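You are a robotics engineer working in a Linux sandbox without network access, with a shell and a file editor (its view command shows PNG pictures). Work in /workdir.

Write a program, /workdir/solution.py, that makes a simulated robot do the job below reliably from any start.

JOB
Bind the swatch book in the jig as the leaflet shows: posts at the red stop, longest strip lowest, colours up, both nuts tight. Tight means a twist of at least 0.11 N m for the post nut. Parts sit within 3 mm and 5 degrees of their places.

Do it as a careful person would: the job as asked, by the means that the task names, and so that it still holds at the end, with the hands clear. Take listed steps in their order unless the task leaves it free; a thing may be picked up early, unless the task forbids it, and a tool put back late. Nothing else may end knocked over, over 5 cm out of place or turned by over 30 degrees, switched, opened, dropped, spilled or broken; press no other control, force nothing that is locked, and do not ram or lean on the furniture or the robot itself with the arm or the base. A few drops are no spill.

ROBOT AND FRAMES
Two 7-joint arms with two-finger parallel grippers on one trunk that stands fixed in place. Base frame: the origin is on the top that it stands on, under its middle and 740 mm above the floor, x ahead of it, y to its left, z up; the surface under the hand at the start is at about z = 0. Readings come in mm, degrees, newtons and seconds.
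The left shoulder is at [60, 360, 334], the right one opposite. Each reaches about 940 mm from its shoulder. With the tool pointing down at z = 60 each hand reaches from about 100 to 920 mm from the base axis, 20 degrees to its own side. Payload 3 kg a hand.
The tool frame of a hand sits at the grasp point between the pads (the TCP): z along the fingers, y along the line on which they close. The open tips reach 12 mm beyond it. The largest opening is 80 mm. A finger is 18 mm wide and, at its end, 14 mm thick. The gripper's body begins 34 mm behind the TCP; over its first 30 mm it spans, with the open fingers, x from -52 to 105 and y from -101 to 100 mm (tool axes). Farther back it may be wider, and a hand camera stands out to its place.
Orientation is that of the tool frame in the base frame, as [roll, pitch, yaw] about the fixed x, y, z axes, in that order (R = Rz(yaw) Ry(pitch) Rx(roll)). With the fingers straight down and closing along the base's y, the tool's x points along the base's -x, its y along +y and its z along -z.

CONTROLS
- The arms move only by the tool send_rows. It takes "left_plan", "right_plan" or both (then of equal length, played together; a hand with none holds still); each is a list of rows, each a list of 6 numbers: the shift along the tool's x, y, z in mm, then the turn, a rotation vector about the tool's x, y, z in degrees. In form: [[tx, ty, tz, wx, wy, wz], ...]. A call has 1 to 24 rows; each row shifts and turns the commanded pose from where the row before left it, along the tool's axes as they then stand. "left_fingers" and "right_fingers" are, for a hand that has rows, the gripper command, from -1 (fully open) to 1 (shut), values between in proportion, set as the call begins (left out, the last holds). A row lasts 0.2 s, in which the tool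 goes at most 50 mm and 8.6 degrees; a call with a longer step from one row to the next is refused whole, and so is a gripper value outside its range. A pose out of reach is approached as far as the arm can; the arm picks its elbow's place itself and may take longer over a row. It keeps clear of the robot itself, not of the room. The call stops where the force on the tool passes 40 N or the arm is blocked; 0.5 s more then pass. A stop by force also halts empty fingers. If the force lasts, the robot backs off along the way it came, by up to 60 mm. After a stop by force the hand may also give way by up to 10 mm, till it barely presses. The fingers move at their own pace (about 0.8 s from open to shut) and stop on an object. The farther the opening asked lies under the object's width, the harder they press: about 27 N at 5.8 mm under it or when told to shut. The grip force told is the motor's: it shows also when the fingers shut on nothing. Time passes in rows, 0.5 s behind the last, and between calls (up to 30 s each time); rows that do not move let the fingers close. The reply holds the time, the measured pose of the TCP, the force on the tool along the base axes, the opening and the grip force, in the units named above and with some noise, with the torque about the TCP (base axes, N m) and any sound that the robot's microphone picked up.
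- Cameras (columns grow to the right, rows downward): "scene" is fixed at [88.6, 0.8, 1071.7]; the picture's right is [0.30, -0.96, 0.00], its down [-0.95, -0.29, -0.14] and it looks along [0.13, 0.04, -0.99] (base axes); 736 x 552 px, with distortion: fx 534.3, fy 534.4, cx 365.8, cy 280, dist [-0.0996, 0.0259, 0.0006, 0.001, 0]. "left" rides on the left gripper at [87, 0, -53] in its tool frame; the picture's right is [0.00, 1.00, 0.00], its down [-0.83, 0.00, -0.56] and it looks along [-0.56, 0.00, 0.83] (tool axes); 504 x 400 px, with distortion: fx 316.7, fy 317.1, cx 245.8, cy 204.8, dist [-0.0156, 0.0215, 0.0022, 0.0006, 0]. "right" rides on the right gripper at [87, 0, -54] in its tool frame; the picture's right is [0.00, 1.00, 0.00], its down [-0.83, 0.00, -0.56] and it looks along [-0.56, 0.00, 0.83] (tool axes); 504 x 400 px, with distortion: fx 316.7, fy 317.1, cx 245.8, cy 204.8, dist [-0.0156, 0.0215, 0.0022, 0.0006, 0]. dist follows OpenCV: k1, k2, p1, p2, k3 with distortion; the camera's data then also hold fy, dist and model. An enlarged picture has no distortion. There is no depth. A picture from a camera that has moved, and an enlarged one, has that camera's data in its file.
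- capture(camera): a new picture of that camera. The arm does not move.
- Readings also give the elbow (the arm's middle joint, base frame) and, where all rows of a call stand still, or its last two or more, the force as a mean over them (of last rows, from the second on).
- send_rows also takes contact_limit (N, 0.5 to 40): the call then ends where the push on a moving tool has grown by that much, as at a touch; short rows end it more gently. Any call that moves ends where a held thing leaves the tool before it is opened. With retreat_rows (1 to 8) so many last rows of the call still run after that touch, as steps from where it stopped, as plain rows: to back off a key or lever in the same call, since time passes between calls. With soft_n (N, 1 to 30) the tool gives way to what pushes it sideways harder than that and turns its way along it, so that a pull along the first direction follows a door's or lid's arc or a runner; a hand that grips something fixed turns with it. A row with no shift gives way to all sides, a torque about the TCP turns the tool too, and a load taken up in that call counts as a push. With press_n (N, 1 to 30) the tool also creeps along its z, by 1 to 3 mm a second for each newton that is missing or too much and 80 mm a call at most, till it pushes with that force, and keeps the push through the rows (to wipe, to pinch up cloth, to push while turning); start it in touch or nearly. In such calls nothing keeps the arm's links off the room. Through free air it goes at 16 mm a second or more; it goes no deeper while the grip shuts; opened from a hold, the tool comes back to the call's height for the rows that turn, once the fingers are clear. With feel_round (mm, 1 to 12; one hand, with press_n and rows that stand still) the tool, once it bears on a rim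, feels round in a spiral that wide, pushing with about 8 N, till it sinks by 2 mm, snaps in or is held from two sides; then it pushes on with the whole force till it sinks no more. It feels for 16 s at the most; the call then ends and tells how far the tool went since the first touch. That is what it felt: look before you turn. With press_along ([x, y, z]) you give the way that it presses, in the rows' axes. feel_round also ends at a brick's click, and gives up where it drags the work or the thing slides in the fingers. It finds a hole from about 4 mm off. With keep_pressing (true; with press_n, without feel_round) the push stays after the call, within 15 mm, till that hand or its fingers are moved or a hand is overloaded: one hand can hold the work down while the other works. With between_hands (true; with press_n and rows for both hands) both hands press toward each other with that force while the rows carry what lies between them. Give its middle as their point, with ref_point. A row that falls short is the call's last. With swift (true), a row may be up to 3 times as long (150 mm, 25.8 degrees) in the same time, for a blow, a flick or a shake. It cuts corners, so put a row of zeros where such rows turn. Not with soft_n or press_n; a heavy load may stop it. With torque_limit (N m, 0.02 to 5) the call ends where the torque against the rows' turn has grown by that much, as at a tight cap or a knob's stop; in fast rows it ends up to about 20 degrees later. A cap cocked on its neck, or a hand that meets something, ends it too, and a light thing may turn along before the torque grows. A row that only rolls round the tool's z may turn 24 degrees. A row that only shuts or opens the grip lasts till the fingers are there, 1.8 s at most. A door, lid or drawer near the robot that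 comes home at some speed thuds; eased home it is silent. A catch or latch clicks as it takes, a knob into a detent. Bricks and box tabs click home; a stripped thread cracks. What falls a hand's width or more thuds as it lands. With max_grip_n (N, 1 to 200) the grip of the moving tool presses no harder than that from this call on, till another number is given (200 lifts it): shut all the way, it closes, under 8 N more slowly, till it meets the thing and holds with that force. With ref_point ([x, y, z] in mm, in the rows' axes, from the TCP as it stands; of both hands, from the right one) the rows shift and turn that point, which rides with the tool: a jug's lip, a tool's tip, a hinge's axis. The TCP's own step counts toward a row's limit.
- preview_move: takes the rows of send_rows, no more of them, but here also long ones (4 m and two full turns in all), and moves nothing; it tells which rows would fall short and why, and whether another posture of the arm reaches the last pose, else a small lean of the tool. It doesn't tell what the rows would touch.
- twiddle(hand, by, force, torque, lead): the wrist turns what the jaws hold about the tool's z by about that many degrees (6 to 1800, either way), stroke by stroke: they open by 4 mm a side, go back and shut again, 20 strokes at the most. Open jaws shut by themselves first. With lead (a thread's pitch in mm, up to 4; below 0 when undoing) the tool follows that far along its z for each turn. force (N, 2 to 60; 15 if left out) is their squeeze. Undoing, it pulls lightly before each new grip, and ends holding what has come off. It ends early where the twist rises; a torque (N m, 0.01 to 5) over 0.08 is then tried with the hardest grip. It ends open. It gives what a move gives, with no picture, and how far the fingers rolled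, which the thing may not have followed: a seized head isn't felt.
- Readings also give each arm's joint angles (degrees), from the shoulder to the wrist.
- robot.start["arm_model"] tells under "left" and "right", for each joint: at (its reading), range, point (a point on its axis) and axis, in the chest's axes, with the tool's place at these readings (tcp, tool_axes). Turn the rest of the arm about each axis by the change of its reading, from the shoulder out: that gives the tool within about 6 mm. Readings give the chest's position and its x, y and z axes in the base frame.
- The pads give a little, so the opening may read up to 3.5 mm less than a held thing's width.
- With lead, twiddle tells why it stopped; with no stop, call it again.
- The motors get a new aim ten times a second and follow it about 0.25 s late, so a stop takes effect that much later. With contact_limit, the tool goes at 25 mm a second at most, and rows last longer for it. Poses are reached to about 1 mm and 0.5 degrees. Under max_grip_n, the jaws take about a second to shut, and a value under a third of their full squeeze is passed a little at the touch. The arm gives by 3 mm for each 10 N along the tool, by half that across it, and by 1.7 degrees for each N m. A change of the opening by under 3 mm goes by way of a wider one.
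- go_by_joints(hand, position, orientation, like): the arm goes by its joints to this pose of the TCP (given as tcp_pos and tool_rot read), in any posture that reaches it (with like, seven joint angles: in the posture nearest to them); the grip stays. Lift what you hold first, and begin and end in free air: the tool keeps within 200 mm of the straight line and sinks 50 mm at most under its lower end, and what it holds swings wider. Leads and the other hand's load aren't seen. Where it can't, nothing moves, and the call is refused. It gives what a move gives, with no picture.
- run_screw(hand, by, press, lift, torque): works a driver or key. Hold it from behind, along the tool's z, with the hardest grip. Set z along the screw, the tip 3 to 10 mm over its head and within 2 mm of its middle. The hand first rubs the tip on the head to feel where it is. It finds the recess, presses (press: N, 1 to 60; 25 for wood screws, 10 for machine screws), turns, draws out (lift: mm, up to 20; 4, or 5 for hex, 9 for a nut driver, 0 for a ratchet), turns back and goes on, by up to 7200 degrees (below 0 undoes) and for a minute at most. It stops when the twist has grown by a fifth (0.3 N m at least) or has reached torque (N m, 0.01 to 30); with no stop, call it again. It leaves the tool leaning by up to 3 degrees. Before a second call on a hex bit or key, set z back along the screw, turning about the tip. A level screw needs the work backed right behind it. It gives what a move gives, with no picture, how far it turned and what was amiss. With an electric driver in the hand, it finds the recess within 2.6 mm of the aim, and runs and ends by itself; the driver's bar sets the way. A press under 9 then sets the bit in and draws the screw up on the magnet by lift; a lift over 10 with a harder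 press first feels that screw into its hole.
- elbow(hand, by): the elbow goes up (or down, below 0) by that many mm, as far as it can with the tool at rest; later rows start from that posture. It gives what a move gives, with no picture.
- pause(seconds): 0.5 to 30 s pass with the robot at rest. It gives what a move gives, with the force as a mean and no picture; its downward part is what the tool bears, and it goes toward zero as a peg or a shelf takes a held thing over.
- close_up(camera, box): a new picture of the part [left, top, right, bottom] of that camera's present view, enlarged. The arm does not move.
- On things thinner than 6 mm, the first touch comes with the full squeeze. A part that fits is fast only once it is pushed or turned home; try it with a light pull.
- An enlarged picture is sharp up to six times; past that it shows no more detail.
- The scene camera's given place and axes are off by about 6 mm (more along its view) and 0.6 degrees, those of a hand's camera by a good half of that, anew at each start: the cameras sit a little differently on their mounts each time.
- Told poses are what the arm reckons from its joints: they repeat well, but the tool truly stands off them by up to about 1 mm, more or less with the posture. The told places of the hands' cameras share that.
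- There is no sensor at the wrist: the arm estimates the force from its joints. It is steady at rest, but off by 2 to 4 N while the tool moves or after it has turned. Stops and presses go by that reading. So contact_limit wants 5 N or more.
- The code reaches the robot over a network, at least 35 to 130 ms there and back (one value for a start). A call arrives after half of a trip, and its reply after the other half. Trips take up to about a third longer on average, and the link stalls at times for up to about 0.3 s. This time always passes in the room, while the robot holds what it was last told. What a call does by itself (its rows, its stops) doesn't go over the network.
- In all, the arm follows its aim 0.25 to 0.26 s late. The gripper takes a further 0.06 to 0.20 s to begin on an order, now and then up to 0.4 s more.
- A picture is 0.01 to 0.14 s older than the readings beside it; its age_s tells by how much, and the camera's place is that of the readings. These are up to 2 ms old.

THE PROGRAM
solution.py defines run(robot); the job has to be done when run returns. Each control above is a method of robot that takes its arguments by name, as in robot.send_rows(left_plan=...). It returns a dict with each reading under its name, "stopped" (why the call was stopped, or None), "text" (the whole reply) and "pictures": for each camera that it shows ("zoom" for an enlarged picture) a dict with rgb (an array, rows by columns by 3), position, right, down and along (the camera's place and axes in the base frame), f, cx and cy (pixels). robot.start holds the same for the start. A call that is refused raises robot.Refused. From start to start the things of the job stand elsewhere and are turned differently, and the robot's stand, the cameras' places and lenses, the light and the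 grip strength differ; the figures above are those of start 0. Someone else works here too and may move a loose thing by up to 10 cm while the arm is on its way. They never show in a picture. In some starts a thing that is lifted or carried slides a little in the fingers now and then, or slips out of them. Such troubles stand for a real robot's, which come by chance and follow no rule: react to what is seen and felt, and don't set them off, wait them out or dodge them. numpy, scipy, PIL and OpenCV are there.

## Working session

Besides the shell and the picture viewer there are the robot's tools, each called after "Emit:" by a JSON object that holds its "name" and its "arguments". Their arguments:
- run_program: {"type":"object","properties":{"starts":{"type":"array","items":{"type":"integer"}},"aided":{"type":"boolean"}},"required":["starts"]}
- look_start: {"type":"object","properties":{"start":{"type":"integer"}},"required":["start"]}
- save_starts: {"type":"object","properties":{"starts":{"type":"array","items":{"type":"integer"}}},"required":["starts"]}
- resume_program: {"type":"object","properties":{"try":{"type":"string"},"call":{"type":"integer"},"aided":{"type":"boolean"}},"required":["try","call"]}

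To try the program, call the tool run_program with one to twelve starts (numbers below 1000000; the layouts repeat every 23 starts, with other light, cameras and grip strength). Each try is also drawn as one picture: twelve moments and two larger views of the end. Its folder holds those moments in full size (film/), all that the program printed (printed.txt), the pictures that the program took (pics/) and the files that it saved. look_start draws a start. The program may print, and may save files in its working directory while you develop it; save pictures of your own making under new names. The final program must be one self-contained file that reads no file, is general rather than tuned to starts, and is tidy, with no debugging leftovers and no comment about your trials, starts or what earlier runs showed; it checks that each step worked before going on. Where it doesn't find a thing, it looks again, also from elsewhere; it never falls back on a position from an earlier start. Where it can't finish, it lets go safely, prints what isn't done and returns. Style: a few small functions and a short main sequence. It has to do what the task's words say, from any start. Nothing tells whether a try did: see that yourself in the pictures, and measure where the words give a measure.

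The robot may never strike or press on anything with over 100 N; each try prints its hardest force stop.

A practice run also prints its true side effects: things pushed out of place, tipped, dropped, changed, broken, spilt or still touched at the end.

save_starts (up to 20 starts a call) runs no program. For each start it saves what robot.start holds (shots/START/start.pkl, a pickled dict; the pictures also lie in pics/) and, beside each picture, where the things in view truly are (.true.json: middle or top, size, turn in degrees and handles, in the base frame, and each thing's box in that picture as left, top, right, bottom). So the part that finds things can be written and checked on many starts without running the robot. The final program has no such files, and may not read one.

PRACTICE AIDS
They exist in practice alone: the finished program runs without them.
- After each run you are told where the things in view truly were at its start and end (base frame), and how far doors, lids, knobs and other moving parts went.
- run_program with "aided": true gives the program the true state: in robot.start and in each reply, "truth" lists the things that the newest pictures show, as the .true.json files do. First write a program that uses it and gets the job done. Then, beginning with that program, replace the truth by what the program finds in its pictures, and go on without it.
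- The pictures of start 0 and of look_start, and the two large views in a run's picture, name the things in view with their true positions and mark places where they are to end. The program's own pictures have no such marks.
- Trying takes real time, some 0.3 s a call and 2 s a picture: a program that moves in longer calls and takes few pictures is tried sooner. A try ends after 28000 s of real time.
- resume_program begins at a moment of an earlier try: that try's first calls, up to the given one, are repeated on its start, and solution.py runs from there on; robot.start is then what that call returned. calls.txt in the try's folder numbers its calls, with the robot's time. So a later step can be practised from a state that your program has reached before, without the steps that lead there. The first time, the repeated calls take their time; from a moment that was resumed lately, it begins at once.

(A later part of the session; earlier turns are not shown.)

```bash
cd /workdir; wc -l src/*.py; cat src/e_plan.py
```

```text
  137 src/a_head.py
  367 src/b_vision.py
  216 src/c_arm.py
  181 src/d_bench.py
  313 src/e_plan.py
  354 src/f_task.py
 1568 total


# ---------------------------------------------------------------- choosing a grip

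# place: distance from a plate's end with the holes; yaw, lean: of the tool against the part;
# depth: how far the finger tips reach below the part's frame; span: what the fingers close on.
Grip = namedtuple("Grip", "place yaw lean depth span cost")
END_GRIP = Grip(11, 0, 40, 6, WIDTH, 18)        # keeps the hand beyond the end of a jig that stands close to an arm


def grips(part, pose):
    if part in NUTS and tilt(pose) > 45:
        return [Grip(part.length / 2, yaw, lean, -5, part.length, cost)
                for yaw, lean, cost in ((180, -20, 0), (180, 0, 12), (0, 0, 35))]
    if part in NUTS:
        return [Grip(part.length / 2, yaw, 0, -2, part.length, 0) for yaw in range(0, 360, 30)]
    places = [place for place in part.length / 2 + np.arange(-80, 81, 8) if 20 < place < part.length - 9]
    best = part.length / 3 + 14
    edges = [Grip(place, yaw, lean, depth, WIDTH,
                  abs(place - best) / 10 + abs(lean) / 2 + 4 * (depth < 5) + 15 * (place > 90))
             for place, yaw, lean, depth in product(places, (0, 180), (0, -20, 20), (7, 3))]
    posts = [Grip(np.mean(HOLES), yaw, 0, -10, 58, -5) for yaw in (90, -90)]
    return edges + (posts if part is BACK else [END_GRIP])


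def opening_for(grip):
    return grip.span + (6 if grip.span == WIDTH else 12)


def finger_tips(opening):
    """Points on the end faces of the fingers."""
    return grid((-7, 0, 7), np.outer((-1, 1), opening / 2 + np.array([0, 6, 12])).ravel(), [FINGER_TIP])


def bite(pose, tool):
    """How far the pads reach below the top of a plate, on the worse side."""
    pads = apply(inverse(upper_face(pose)) @ tool, grid((-7, 7), (-24, 24), [FINGER_TIP]))
    return -pads[:, 2].reshape(2, 2).min(0).max()


def footing(nut):
    """The level frame under the knurl of a nut; if the nut lies on its side, x points to its top."""
    x, y, _ = apply(nut, (0, 0, NUT_KNURL))
    return shift(x, y, apply(nut, (0, 0, NUT_MIDDLE))[2] - NUT_MIDDLE) @ turn(z=heading(nut))


def upright(part, pose):
    return footing(pose) if part in NUTS else upper_face(pose)


def is_skewed(held):
    return abs(held[1, 2]) > 0.1


def grasp(part, pose, grip):
    """The tool pose for a grip, as deep as the table allows.

    Where a plate lies rolled with one edge on the table, the fingers stay nearly upright.
    """
    pose = upright(part, pose)
    roll = np.degrees(np.arcsin(pose[2, 1]))
    for unroll in (0, np.clip(roll, -3, 3) - roll):
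        tool = (pose @ shift(part.length / 2 - grip.place) @ turn(x=unroll) @ turn(z=grip.yaw) @ DOWN
                @ turn(y=grip.lean) @ shift(z=grip.depth + 0.45 * abs(unroll) - FINGER_TIP))
        tool = shift(z=max(0.0, -0.7 - apply(tool, finger_tips(opening_for(grip)))[:, 2].min())) @ tool
        if grip.span != WIDTH or bite(pose, tool) > 2.5:
            break
    return tool


def placings(part, seat, held):
    """The tool poses that put a held part on a seat."""
    return [seat @ turn(z=yaw) @ inverse(held) for yaw in (range(0, 360, 30) if part in NUTS else [0])]


def awkwardness(arm, tool, postures):
    return 3 * (0 not in postures) + 40 / (4 + max(0.0, arm.column_gap(tool)))


def placing_cost(arm, obstacles, tool, opening, postures):
    """How awkward it is to let go at a tool pose, coming from one of some postures; inf if it cannot be done."""
    able = arm.postures(tool, arm.over(tool))
    space = room(obstacles, shift(z=8) @ tool, opening, opening - 16) if able else 0
    if space < 0.5:
        return np.inf
    return 3 / space + awkwardness(arm, tool, able) + 6 * set(able).isdisjoint(postures)


def binding_cost(bench, arm, part, held, postures, obstacles):
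    """The least cost of bringing a held part to its seat, and the tool pose there."""
    if is_skewed(held) or held[2, 2] > -0.7 or (part in PLATES[1:] and part.length / 2 - inverse(held)[0, 3] > 97):
        return np.inf, None
    opening = part.length + 12 if part in NUTS else WIDTH + 8
    return min(((placing_cost(arm, obstacles, tool, opening, postures), tool)
                for tool in placings(part, bench.seat(part), held)), key=lambda option: option[0])


def can_seat(bench, part):
    """Whether either hand, with any grip, has room to put a part on its seat."""
    seat, obstacles = bench.seat(part), bench.obstacles(part)
    return any(binding_cost(bench, arm, part, inverse(grasp(part, seat, grip)) @ seat, [0], obstacles)[0] < np.inf
               for grip, arm in product(grips(part, seat), bench.arms))


def gripping_cost(obstacles, pose, grip, tool):
    """How risky a grip is; BLOCKED or more if the fingers do not seem to get to it, inf if they surely do not."""
    space = min(room(obstacles, at, opening_for(grip)) for at in (tool, raised(tool)))
    lack = max(0.3 - space, (7 if grip is END_GRIP else 1.8) - bite(pose, tool) if grip.span == WIDTH else 0, 0)
    return np.inf if lack > 3 else grip.cost + 8 / max(space, 0.3) + BLOCKED * (lack > 0) + 30 * lack


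def effort(arm, tool):
    way = between(arm.pose, tool)
    return np.linalg.norm(way[:3]) / 400 + np.linalg.norm(way[3:]) / 120


def is_alike(first, second):
    """Whether two grips put the fingers in much the same place."""
    return abs(first.place - second.place) < 12 and (first.yaw - second.yaw) % 180 == 0


def choose(bench, part, pose):
    """The cheapest cost, arm and grip for a part at a pose. From DETOUR on, the part must be set down between."""
    obstacles, options = bench.obstacles(part), [(np.inf, None, None)]
    failures = [(arm, grip) for arm, grip, where in bench.failures if close(where, pose, 12, 10)]
    for grip in grips(part, pose):
        tool = grasp(part, pose, grip)
        cost = gripping_cost(obstacles, pose, grip, tool)
        for arm in bench.arms:
            postures = arm.postures(tool, arm.over(tool))
            if postures:
                onward = binding_cost(bench, arm, part, inverse(tool) @ pose, postures, obstacles)[0]
                tried = sum(2.5 * is_alike(old, grip) + ((who, old.yaw) == (arm, grip.yaw)) for who, old in failures)
                awkward = effort(arm, tool) + awkwardness(arm, tool, postures)
                options.append((cost + min(onward, DETOUR) + min(tried, 10) * tried + awkward, arm, grip))
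    return min(options, key=lambda option: option[0])


def off_racks(obstacles):
    return obstacles[~np.isin(obstacles[:, 2].round(6), (RAIL_HEIGHT, BOARD_HEIGHT))]


def bare_spots(bench, part, near):
    """The poses in which a part would lie free on the bare table, or a plate across a rack; the nearest first."""
    obstacles, height = bench.obstacles(part), 0 if part in NUTS else THICK
    spots = [shift(x, y, height) @ turn(z=yaw)
             for x, y, yaw in grid(range(140, 460, 20), range(-460, 760, 20), range(0, 360, 90))]
    spots += [bench.jig @ shift(side * x, 0, RAIL_HEIGHT + THICK) @ turn(z=yaw) @ shift(5)
              for x, side, yaw in grid(range(160, 381, 10), (-1, 1), (-90, 90)) if part in PLATES[1:]]
    area = grid(np.linspace(-1, 1, 15) * (part.length / 2 + 20), np.linspace(-1, 1, 9) * (32 if part in NUTS else 46))
    for spot in sorted(spots, key=lambda spot: np.linalg.norm(between(spot, near) / (1, 1, 1, 3, 3, 3))):
        on_rack = spot[2, 3] > RAIL_HEIGHT
        if on_rack or bench.share_of("table", apply(spot, area)) > 0.98:
            points = apply(inverse(level(spot, 0)), off_racks(obstacles) if on_rack else obstacles)
            if gap(points, area.min(0) - (0, 0, 20), area.max(0) + (0, 0, 60)) > 0:
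                yield spot


def free_spot(bench, arm, part, held):
    """A place to set a held part down, if possible one from which it can go straight to its seat."""
    obstacles, best = bench.obstacles(part), (np.inf, None)
    usable = (spot for spot in bare_spots(bench, part, arm.pose @ held)
              if placing_cost(arm, obstacles, spot @ inverse(held), WIDTH + 12, [arm.posture]) < np.inf)
    for count, spot in enumerate(usable):
        best = min(best, (choose(bench, part, spot)[0], spot), key=lambda option: option[0])
        if best[0] < min(25 + count, DETOUR):
            break
    return best[1]


def flattening(bench, arm, plate):
    """The least step aside, and lift on the way, that bring a rolled plate to lie flat within the fingers' reach."""
    pose, obstacles = upper_face(bench.loose[plate]), bench.obstacles(plate)
    low, high = np.array([-plate.length / 2, -WIDTH / 2, -THICK]), np.array([plate.length / 2, WIDTH / 2, 60])
    ways = grid(range(-120, 121, 8), range(-120, 121, 8), (5, 20))
    for x, y, lift in sorted(ways, key=lambda way: np.linalg.norm(way * (1, 1, 3))):
        spot = level(shift(x, y) @ pose, THICK)
        ground = apply(spot, surface(plate))
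        ground = ground[(abs(apply(inverse(pose), ground)) > high + 8).any(1)]
        if (gap(apply(inverse(spot), obstacles), low, high) > 6
                and len(ground) and bench.share_of("table", ground) > 0.9
                and arm.reaches(shift(x, y) @ arm.pose, arm.posture)
                and all(gap(apply(inverse(shift(share * x, share * y, lift) @ pose), obstacles), low, high) > 0
                        and room(obstacles, shift(share * x, share * y, lift * (share < 1)) @ arm.pose, WIDTH + 6) > 0
                        for share in np.linspace(0.2, 1, 5))
                and choose(bench, plate, spot)[0] < BLOCKED):
            return shift(x, y), shift(z=lift)
    return None


def tipping(bench, arm, nut):
    """A tipped tool pose low over the bare table, with room for the wrist among the things of the job."""
    obstacles = bench.obstacles(nut)
    for spot, aside in product(bare_spots(bench, nut, level(arm.pose)), (0, -40, 40, -80, 80)):
        down = shift(*spot[:2, 3], 39) @ turn(z=arm.bearing(spot) + aside) @ DOWN
        tool = down @ turn(y=TIPPING)
        along, across, _ = apply(inverse(bench.jig) @ tool, (0, 0, -270))
        if (abs(along) < 420 and abs(across) < 240 and abs(arm.last_joint(down, 0)) < 130
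                and 0 in arm.postures(shift(z=70) @ down, tool)
                and min(room(obstacles, shift(z=8) @ tool @ shift(z=-back), WIDTH) for back in (0, 90)) > 0):
            return tool
    return None


def top_of(part, pose):
    return footing(pose) @ shift(z=2 * NUT_MIDDLE) if part in NUTS else upper_face(pose)


def stages(pose, step):
    return [shift(*share * step[:3, 3]) @ pose for share in np.linspace(0, 1, 6)]


def pressing(bench, part, step):
    """The cheapest cost, arm, tool pose and opening with which the finger tips press on a part and slide it by a step.

    Both press on its middle or, where that is out of reach, one reaches out to a corner.
    """
    obstacles, top, best = bench.obstacles(), top_of(part, bench.loose[part]), (np.inf, None, None, None)
    others = bench.obstacles(part)
    corners = grid((-1, 1), (-1, 1), (-1, 1)) * (part.length / 2 - 12, 14, 20 + FINGER_THICK / 2)
    for x, y, finger in [(0, 0, 0)] + list(corners) * (part in PLATES):
        opening, lean = (40, -10) if finger else (PRESS_OPENING, 0)
        for arm, yaw in product(bench.arms, range(0, 360, 15)):
            tool = level(top @ shift(x, y)) @ turn(z=yaw) @ DOWN @ turn(y=lean) @ shift(0, finger, -FINGER_TIP)
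            if (arm.postures(tool, step @ tool)
                    and all(room(others, shift(z=3) @ at, opening) > 0 for at in stages(tool, step))):
                cost = effort(arm, tool) + 40 * abs(top[:, 2] @ tool[:, 1])
                cost += sum(placing_cost(arm, obstacles, at, opening, [arm.posture]) for at in (tool, step @ tool))
                best = min(best, (cost, arm, tool, opening), key=lambda option: option[0])
        if best[0] < np.inf:
            break
    return best


def is_rolled(part, pose):
    return part in PLATES and abs(pose[2, 1]) > 0.1


def pushing(bench, plate, step):
    """The same for shut fingers that push a plate lengthwise from behind its end."""
    obstacles, top, best = bench.obstacles(plate), upper_face(bench.loose[plate]), (np.inf, None, None, None)
    along = top[:3, 0] @ step[:3, 3] / np.linalg.norm(step[:3, 3])
    for arm, y, yaw, lean in product(bench.arms, (0, -8, 8), range(0, 360, 90), (0, -20, 20)):
        behind = level(top @ shift(-along * (plate.length / 2 + 20), y, -THICK - 1))
        tool = behind @ turn(z=yaw) @ DOWN @ turn(y=lean) @ shift(z=-FINGER_TIP)
        tool = shift(z=max(0.0, 1 - apply(tool, finger_tips(0))[:, 2].min())) @ tool
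        if abs(along) > 0.95 and arm.postures(tool, step @ tool, arm.over(tool)):
            space = min(room(obstacles, at, 0) for at in stages(tool, step))
            if space > 0.5:
                cost = effort(arm, tool) + 3 / space + abs(y) / 4 + abs(lean) / 5
                best = min(best, (cost, arm, tool, 0), key=lambda option: option[0])
    return best


def sliding(bench, part, step):
    """How to slide a part. A rolled plate is pushed if it can be: pressed on, it may wedge."""
    way = pushing(bench, part, step) if is_rolled(part, bench.loose[part]) else [np.inf]
    return way if way[0] < np.inf else pressing(bench, part, step)


def slides_freely(bench, part, step, *yielding):
    """Whether a part meets only yielding ones as it slides by a step, and stays on the rails if it lies on them.

    It cannot be drawn down a steep slope of its own face: the fingers would slip.
    """
    top, points = top_of(part, bench.loose[part]), bench.obstacles(part, *yielding)
    rolled = is_rolled(part, top)
    if top[:3, 2] @ step[:3, 3] > 0.25 * np.linalg.norm(step[:3, 3]):
        return False
    if part in PLATES and top[2, 3] > 8 and not rolled:
        points = off_racks(points)
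        before, after = (abs(between(bench.jig, at)[1]) for at in (top, step @ top))
        if after > max(14, before + 2):
            return False
    corner = np.array([part.length / 2, min(part.length, WIDTH) / 2 * top[2, 2], 50])
    gaps = []
    for pose in stages(top, step):
        beneath = rolled & (apply(inverse(pose), points)[:, 2] < -THICK)
        gaps.append(gap(apply(inverse(level(pose)), points[~beneath]), -corner, corner))
    return min(gaps) >= min(gaps[0] - 0.5, -3 if rolled else 2)


def sliding_cost(bench, part, step):
    """What a slide costs; inf if it has failed twice. At a pinch a rolled plate shoves other plates ahead of it."""
    pose = bench.loose[part]
    if sum(close(where, pose, 6, 5) and old[:3, 3] @ step[:3, 3] > 0 for where, old in bench.slides) > 1:
        return np.inf
    if slides_freely(bench, part, step):
        return sliding(bench, part, step)[0]
    if is_rolled(part, pose) and slides_freely(bench, part, step, *PLATES[len(bench.bound):]):
        return pushing(bench, part, step)[0] + DETOUR
    return np.inf


def clearing(bench, part, movable, slides):
    """The least cost of gripping a part after so many slides of the movable parts, with the first part and its step."""
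    if slides == 0:
        return choose(bench, part, bench.loose[part])
    best = np.inf, None, None
    for distance in (10, 20, 40, 80, 120):
        for other, angle in product(movable, range(0, 360, 45)):
            before = bench.loose[other]
            way = turn(z=angle + heading(before if is_rolled(other, before) else bench.jig))
            step = shift(*apply(way, (distance, 0, 0)))
            cost = sliding_cost(bench, other, step)
            if cost < np.inf:
                bench.loose[other] = step @ before
                cost += distance / 8 + clearing(bench, part, movable, slides - 1)[0]
                bench.loose[other] = before
                best = min(best, (cost, other, step), key=lambda option: option[0])
        if best[0] < 50 * slides:
            break
    return best
```

```bash
cd /workdir; cat src/f_task.py
```

```text
# ---------------------------------------------------------------- handling parts

def in_hand(arm, part, held, view=None):
    """The pose of a held part in the tool frame; None if it is gone or no longer sits much as it did."""
    if not arm.loaded:
        return None
    view = view or arm.look()
    guesses = [arm.pose @ turn(y=lean) @ held for lean in ((0, -8, 8) if part in PLATES else [0])]
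    fit = (fit_part(view, part, guesses, 4) or fit_part(view, part, guesses, 10)
           or fit_part(view, part, guesses, 4, least=0.47))
    return inverse(arm.pose) @ fit.pose if fit else None


def lay_flat(bench, arm, plate):
    """Moves a plate that is gripped askew just off what it leans on; carried far, it would twist out."""
    way = flattening(bench, arm, plate)
    if way:
        (step, lift), start = way, arm.pose
        arm.move(lift @ start, lift @ step @ start, shift(z=2) @ step @ start, pace=5, contact_limit=15)
        bench.loose[plate] = shift(*(arm.pose - start)[:2, 3]) @ level(bench.loose[plate], THICK)
        let_go(arm)
    return bool(way)


def shove(bench, arm, plate):
    """Pushes a steeply rolled plate, which may twist in a grip, off what it leans on, if the open fingers have room."""
    top, obstacles = upper_face(bench.loose[plate]), bench.obstacles(plate)
    step = shift(*35 * top[:2, 2] / np.linalg.norm(top[:2, 2]))
    for start in (raised(arm.pose, z) for z in np.arange(arm.pose[2, 3] + 2, top[2, 3] + FINGER_TIP + 7, 2)):
        if all(room(obstacles, at, arm.opening, arm.opening) > 2 for at in stages(start, step)):
            arm.move(start, step @ start, pace=4, contact_limit=10)
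            arm.lift()
            return True
    return False


def pick(bench, arm, part, grip):
    """Grips a part under the hand and lifts it; gives its pose in the tool frame, or None."""
    above = grasp(part, bench.loose[part], grip) @ shift(z=-28)
    if not (arm.move(*arm.ascent(above)[::-1], above, opening=opening_for(grip)) and bench.sight(part, arm.look())):
        return None
    pose = bench.loose[part]
    tool = grasp(part, pose, grip)
    start = tool @ shift(z=-11 if grip.span == WIDTH else -20)
    if not (close(tool @ shift(z=-28), above, 6, 6) and arm.ease(start)):
        return None
    arm.move(tool, pace=2, contact_limit=8)
    if grip.span == WIDTH and abs(tool[:, 1] @ pose[:, 2]) > 0.32 and shove(bench, arm, part):
        return None
    if between(arm.pose, tool)[2] < 2.2 or (grip.span == WIDTH and bite(pose, arm.pose) > 1):
        arm.fingers(0)
        if arm.stopped:
            arm.fingers(0)
        if -8 < arm.opening - grip.span < 2:
            held = inverse(arm.pose) @ pose
            if grip.span == WIDTH and is_skewed(held) and lay_flat(bench, arm, part):
                return None
            arm.move(shift(z=30) @ arm.pose, pace=10)
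            seen = in_hand(arm, part, held)
            return held if seen is None and arm.loaded else seen
        arm.fingers(max(opening_for(grip), arm.opening + 6))
    arm.move(above)
    return None


def hover(bench, arm, part, tool):
    """Brings a hand over a tool pose and looks; tells whether the part is there."""
    bench.make_way_for(arm)
    return arm.travel(arm.over(tool), tool, opening=80) and bench.sight(part, arm.look())


def slide(bench, part, step):
    """Slides a part along under the finger tips, or ahead of them if they are shut; it lags a little."""
    _, arm, tool, opening = sliding(bench, part, step)
    bench.slides.append((bench.loose[part], step))
    bench.make_way_for(arm)
    if arm.travel(shift(z=18) @ tool, tool, step @ tool, opening=opening):
        arm.move(shift(z=-5) @ tool if opening else tool, pace=2, contact_limit=6)
        start, lag = arm.pose, 4 * step[:3, 3] / np.linalg.norm(step[:3, 3])
        manner = {"pace": 3, "press_n": 7} if opening else {"pace": 1.5, "contact_limit": 15}
        arm.move(start, start, start, shift(*lag) @ step @ start, **manner)
        bench.loose[part] = shift(*(arm.pose - start)[:2, 3] - lag[:2]) @ bench.loose[part]
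    arm.lift()


def make_room(bench, part):
    """Looks closely at a part that seems hemmed in and, if it is, slides it or a neighbour; False if it cannot."""
    _, arm, tool, _ = pressing(bench, part, shift())
    if not (arm and hover(bench, arm, part, tool)) or choose(bench, part, bench.loose[part])[0] < BLOCKED:
        return bool(arm)
    near = [other for other, pose in bench.loose.items() if close(pose, bench.loose[part], 130, 181)]
    for movable, slides in ((near, 1), ([part], 2)):
        cost, other, step = clearing(bench, part, movable, slides)
        if cost < (BLOCKED if slides == 1 else choose(bench, part, bench.loose[part])[0]):
            slide(bench, other, step)
            return True
    return False


def fetch(bench, part):
    """One try at picking a part up; gives the arm and the part's pose in its tool frame, which is None if it failed.

    The first two close looks may change the choice of grip.
    """
    held, hemmed_in = None, False
    for looks in range(4):
        if looks < 3:
            cost, arm, grip = choose(bench, part, bench.loose[part])
        if cost >= BLOCKED and not hemmed_in:
            hemmed_in = True
            if make_room(bench, part):
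                return None, None
        if arm is None:
            del bench.loose[part]
            return None, None
        pose = bench.loose[part]
        tool = grasp(part, pose, grip)
        if looks and close(arm.pose, arm.over(tool), 40, 35) and arm.reaches(tool, arm.posture):
            held = pick(bench, arm, part, grip)
            break
        if not hover(bench, arm, part, tool):
            break
    if held is None or cost >= DETOUR:
        bench.failures.append((arm, grip, pose))
    return arm, held


def resting(part, seat, held):
    """The tool pose that brings a held part as near its seat as the finger tips allow."""
    tool = seat @ inverse(held)
    tips = apply(inverse(held), grid((-9, 9), (-40, 40), [FINGER_TIP]))[:, 2].min()
    return shift(z=max(0.3, 0.8 - tips - (0 if part in NUTS else THICK))) @ tool


def let_go(arm):
    arm.fingers(np.clip(arm.opening + 9, NUT_OPENING, 80))
    arm.lift()


def unload(arm):
    """Lowers whatever the hand still holds till it touches, and lets go of it."""
    if arm.loaded:
        arm.move(shift(z=FINGER_TIP - arm.pose[2, 3]) @ arm.pose, pace=5, contact_limit=8)
        let_go(arm)


def set_down(bench, arm, part, held, origin):
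    """Lays a held part on the bare table, or else where it came from."""
    held, origin = inverse(arm.pose) @ upright(part, arm.pose @ held), upright(part, origin)
    for spot in (free_spot(bench, arm, part, held), origin):
        tool = None if spot is None else resting(part, spot, held)
        if tool is not None and arm.loaded and arm.travel(shift(z=8) @ tool, tool):
            arm.move(tool, pace=2, contact_limit=8)
            let_go(arm)
            bench.loose[part] = spot
    unload(arm)


def tip_over(bench, arm, nut):
    """Gives a toppled nut a quarter turn towards its foot and lets it go just above the table."""
    tool = tipping(bench, arm, nut)
    if tool is None:
        return
    above = shift(z=70) @ tool
    if arm.travel(above @ turn(y=-TIPPING), tool) and arm.move(above, tool, contact_limit=10):
        arm.fingers(WIDTH)
        bench.loose[nut] = level(tool, 0)
    if tilt(arm.pose) > 10:
        arm.move(above, above @ turn(y=-TIPPING))


def hand_over(bench, giver, plate, held):
    """Lets the other hand take an overturned plate from its coloured side; gives the arm that holds it, and how."""
    taker = bench.arms[giver is bench.arms[0]]
    seen = in_hand(giver, plate, held) if giver.travel(giver.ready) and taker.travel(taker.ready) else None
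    if seen is not None and giver.hold_out() and taker.hold_out():
        pose, place = giver.pose @ seen, inverse(seen)[0, 3]
        place += 24 if plate.length / 2 - place > 54 else -24
        tool = min((pose @ shift(place, 0, 5) @ turn(z=yaw) @ DOWN for yaw in (0, 180)),
                   key=lambda tool: effort(taker, tool))
        if taker.move(tool @ shift(z=-25), opening=WIDTH + 14) and taker.move(tool, pace=4, contact_limit=10):
            taker.fingers(0)
        if taker.loaded:
            held = inverse(taker.pose) @ giver.pose @ seen
            giver.fingers(WIDTH + 14)
    for arm in (giver, taker) if taker.loaded else (taker, giver):
        if tilt(arm.pose) > 30:
            arm.move(arm.pose @ shift(z=-60), arm.ready)
    return taker if taker.loaded else giver, held


def look_at_book(bench, arm, part, held, tool):
    """Holds a nut over its post, or a plate beside its seat, and measures it and the book in one picture."""
    middle = apply(inverse(tool) @ bench.book, (np.mean(hole_places(BACK)), 0, 0))
    obstacles = bench.obstacles(part)
    stands = [raised(tool @ shift(middle[0] - ahead, middle[1] + aside), 85)
              for ahead in (35, 10) for aside in (-55, 55) if part in PLATES]
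    stands += [raised(tool, 85), arm.over(tool @ shift(y=55))]
    stand = min(stands, key=lambda stand: (not arm.postures(stand, tool), room(obstacles, stand, WIDTH) < 5))
    if not (arm.travel(stand, tool) or (arm.loaded and arm.travel(arm.over(tool), tool))):
        return None
    view = arm.look()
    held = in_hand(arm, part, held, view)
    if held is not None:
        view.hide(apply(arm.pose @ held, np.r_[surface(part), surface(part) - (0, 0, THICK)]))
        bench.note_book(view)
    return held


def lay_in_jig(bench, arm, part, held):
    """Lowers the back cover and rubs it round under a light push, so that it drops between the stops."""
    seat = bench.seat(part)
    if not arm.ease(shift(z=5) @ seat @ inverse(held)):
        return False
    arm.move(seat @ inverse(held), pace=2, contact_limit=8)
    arm.move(arm.pose, arm.pose, arm.pose, press_n=6)
    height = arm.pose[2, 3] - (seat @ inverse(held))[2, 3]
    corners = np.array([(-1, -1), (-1, 1), (1, 1), (1, -1), (0, 0)]) * RUB
    arm.move(*[seat @ shift(x, y, height) @ inverse(held) for x, y in corners], pace=0.85, press_n=6)
    return True


def thread(bench, arm, part, held):
    """Lowers a plate over both posts; tells whether they have come through its holes."""
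    seat = bench.seat(part)
    tips = POST_HEIGHT - THICK * (PLATES.index(part) - 1)
    for x, y in AIMS:
        tool = seat @ shift(x, y) @ inverse(held)
        if not arm.ease(shift(z=tips + 2) @ tool):
            return False
        arm.move(shift(z=tips - 6) @ tool, pace=1.5, contact_limit=8)
        held = in_hand(arm, part, held)
        if held is None:
            return False
        holes = apply(inverse(seat) @ arm.pose @ held, grid(hole_places(part), [0]))
        if holes[:, 2].max() < tips - 3 and abs(holes[:, 1]).max() < 3:
            end = resting(part, seat @ shift(x / 2, y / 2), held)
            if not arm.move(end, pace=4, contact_limit=12):
                arm.move(end, pace=4, contact_limit=8)
            return True
        arm.move(shift(z=8) @ arm.pose)
    return False


def turn_tight(bench, arm, nut):
    """Turns the nut between the fingers till the twist stops them; gives how far that was, or None.

    Close to the arm's base the strokes are kept short, since long ones swing the wrist against it.
    """
    rolled, middle = 0, shift(*arm.pose[:2, 3], bench.seat(nut)[2, 3] + NUT_HOLD)
    short = abs(arm.posture)
    for _ in range(60 if short else 8):
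        stroke = max(6, arm.leeway(1)) if short else 720
        reply = arm.read(arm.robot.twiddle(hand=arm.side, by=stroke, force=15, torque=TWIST, lead=PITCH))
        rolled += reply["fingers rolled"]
        if arm.stopped:
            return rolled if "torque asked" in arm.stopped else None
        if not arm.move(middle @ turn(z=heading(arm.pose) + short * arm.leeway(-1)) @ DOWN):
            break
    return None


def screw_on(bench, arm, part, held):
    """Sets a nut on the tip of its post and runs it down; tells whether the tip went in."""
    seat = bench.seat(part)
    tip = POST_HEIGHT - THICK * (len(PLATES) - 1)
    for aside, ahead in AIMS[1:]:
        tool = min(placings(part, seat, held), key=lambda tool: abs(between(arm.pose, tool)[5])) @ shift(ahead, aside)
        if not arm.ease(shift(z=tip + 2) @ tool):
            return False
        arm.move(shift(z=tip - 5.5) @ tool, pace=0.7, contact_limit=5.5)
        held = in_hand(arm, part, held)
        if held is None:
            return False
        if between(seat, arm.pose @ held)[2] < tip - 2.5:
            turn_tight(bench, arm, part)
            return True
        arm.move(shift(z=8) @ arm.pose)
    return False


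def deliver(bench, arm, part, held):
    """Puts a held part in its place or, failing that, on the table, and looks where it has ended up."""
    put = lay_in_jig if part is BACK else screw_on if part in NUTS else thread
    origin = bench.loose.pop(part)
    if part in PLATES and held[2, 2] > 0:
        arm, held = hand_over(bench, arm, part, held)
        bench.make_way_for(arm)
    cost, tool = binding_cost(bench, arm, part, held, [arm.posture], bench.obstacles(part))
    if cost < np.inf:
        seen = look_at_book(bench, arm, part, held, tool)
        if seen is not None and put(bench, arm, part, seen):
            let_go(arm)
    elif part in NUTS and held[2, 2] > -0.7:
        tip_over(bench, arm, part)
    if arm.loaded:
        set_down(bench, arm, part, held, origin)
    arm.lift(opening=80)
    bench.loose.setdefault(part, bench.seat(part))
    bench.sight(part, arm.look())


def bind(bench, part):
    """Brings one part to its place in the book, trying again till it is seen there."""
    bench.failures, bench.slides = [], []
    for _ in range(TRIES):
        if part not in bench.loose:
            bench.search(part)
        if not can_seat(bench, part):
            raise Unfinished("no hand has room over its place")
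        arm, held = fetch(bench, part)
        if held is not None:
            deliver(bench, arm, part, held)
        if part in bench.bound:
            return
    raise Unfinished("I could not bring it to its place")


def try_nut(bench, nut):
    """Takes hold of a nut on its post and tightens it; tells whether it was tight already."""
    obstacles = bench.obstacles(nut)
    options = product(bench.arms, placings(nut, bench.seat(nut), inverse(shift(z=NUT_HOLD) @ DOWN)))
    arm, tool = min(options, key=lambda option: effort(*option) + placing_cost(
        option[0], obstacles, option[1], NUT_OPENING, [option[0].posture]))
    bench.make_way_for(arm)
    if not (arm.travel(arm.over(tool), tool, opening=NUT_OPENING)
            and arm.move(arm.ascent(tool)[0], tool, pace=4, contact_limit=10)):
        raise Unfinished("I cannot get at the " + nut.name)
    rolled = turn_tight(bench, arm, nut)
    let_go(arm)
    return rolled is not None and rolled < 45


def tighten(bench):
    """Tries both nuts in turn till neither gives any more."""
    if not any(all([try_nut(bench, nut) for nut in NUTS]) for _ in range(4)):
        raise Unfinished("the nuts do not get tight")


def run(robot):
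    bench = Bench(robot)
    try:
        for part in PLATES + NUTS:
            bind(bench, part)
        tighten(bench)
        print("The swatch book is bound.")
    except (Unfinished, robot.Refused) as reason:
        left = [part.name for part in PLATES + NUTS if part not in bench.bound] + ["tightening the nuts"]
        print(f"Stopped at: {left[0]} ({reason}). Not done: {', '.join(left)}.")
    for arm in bench.arms:
        unload(arm)
        arm.park()
```

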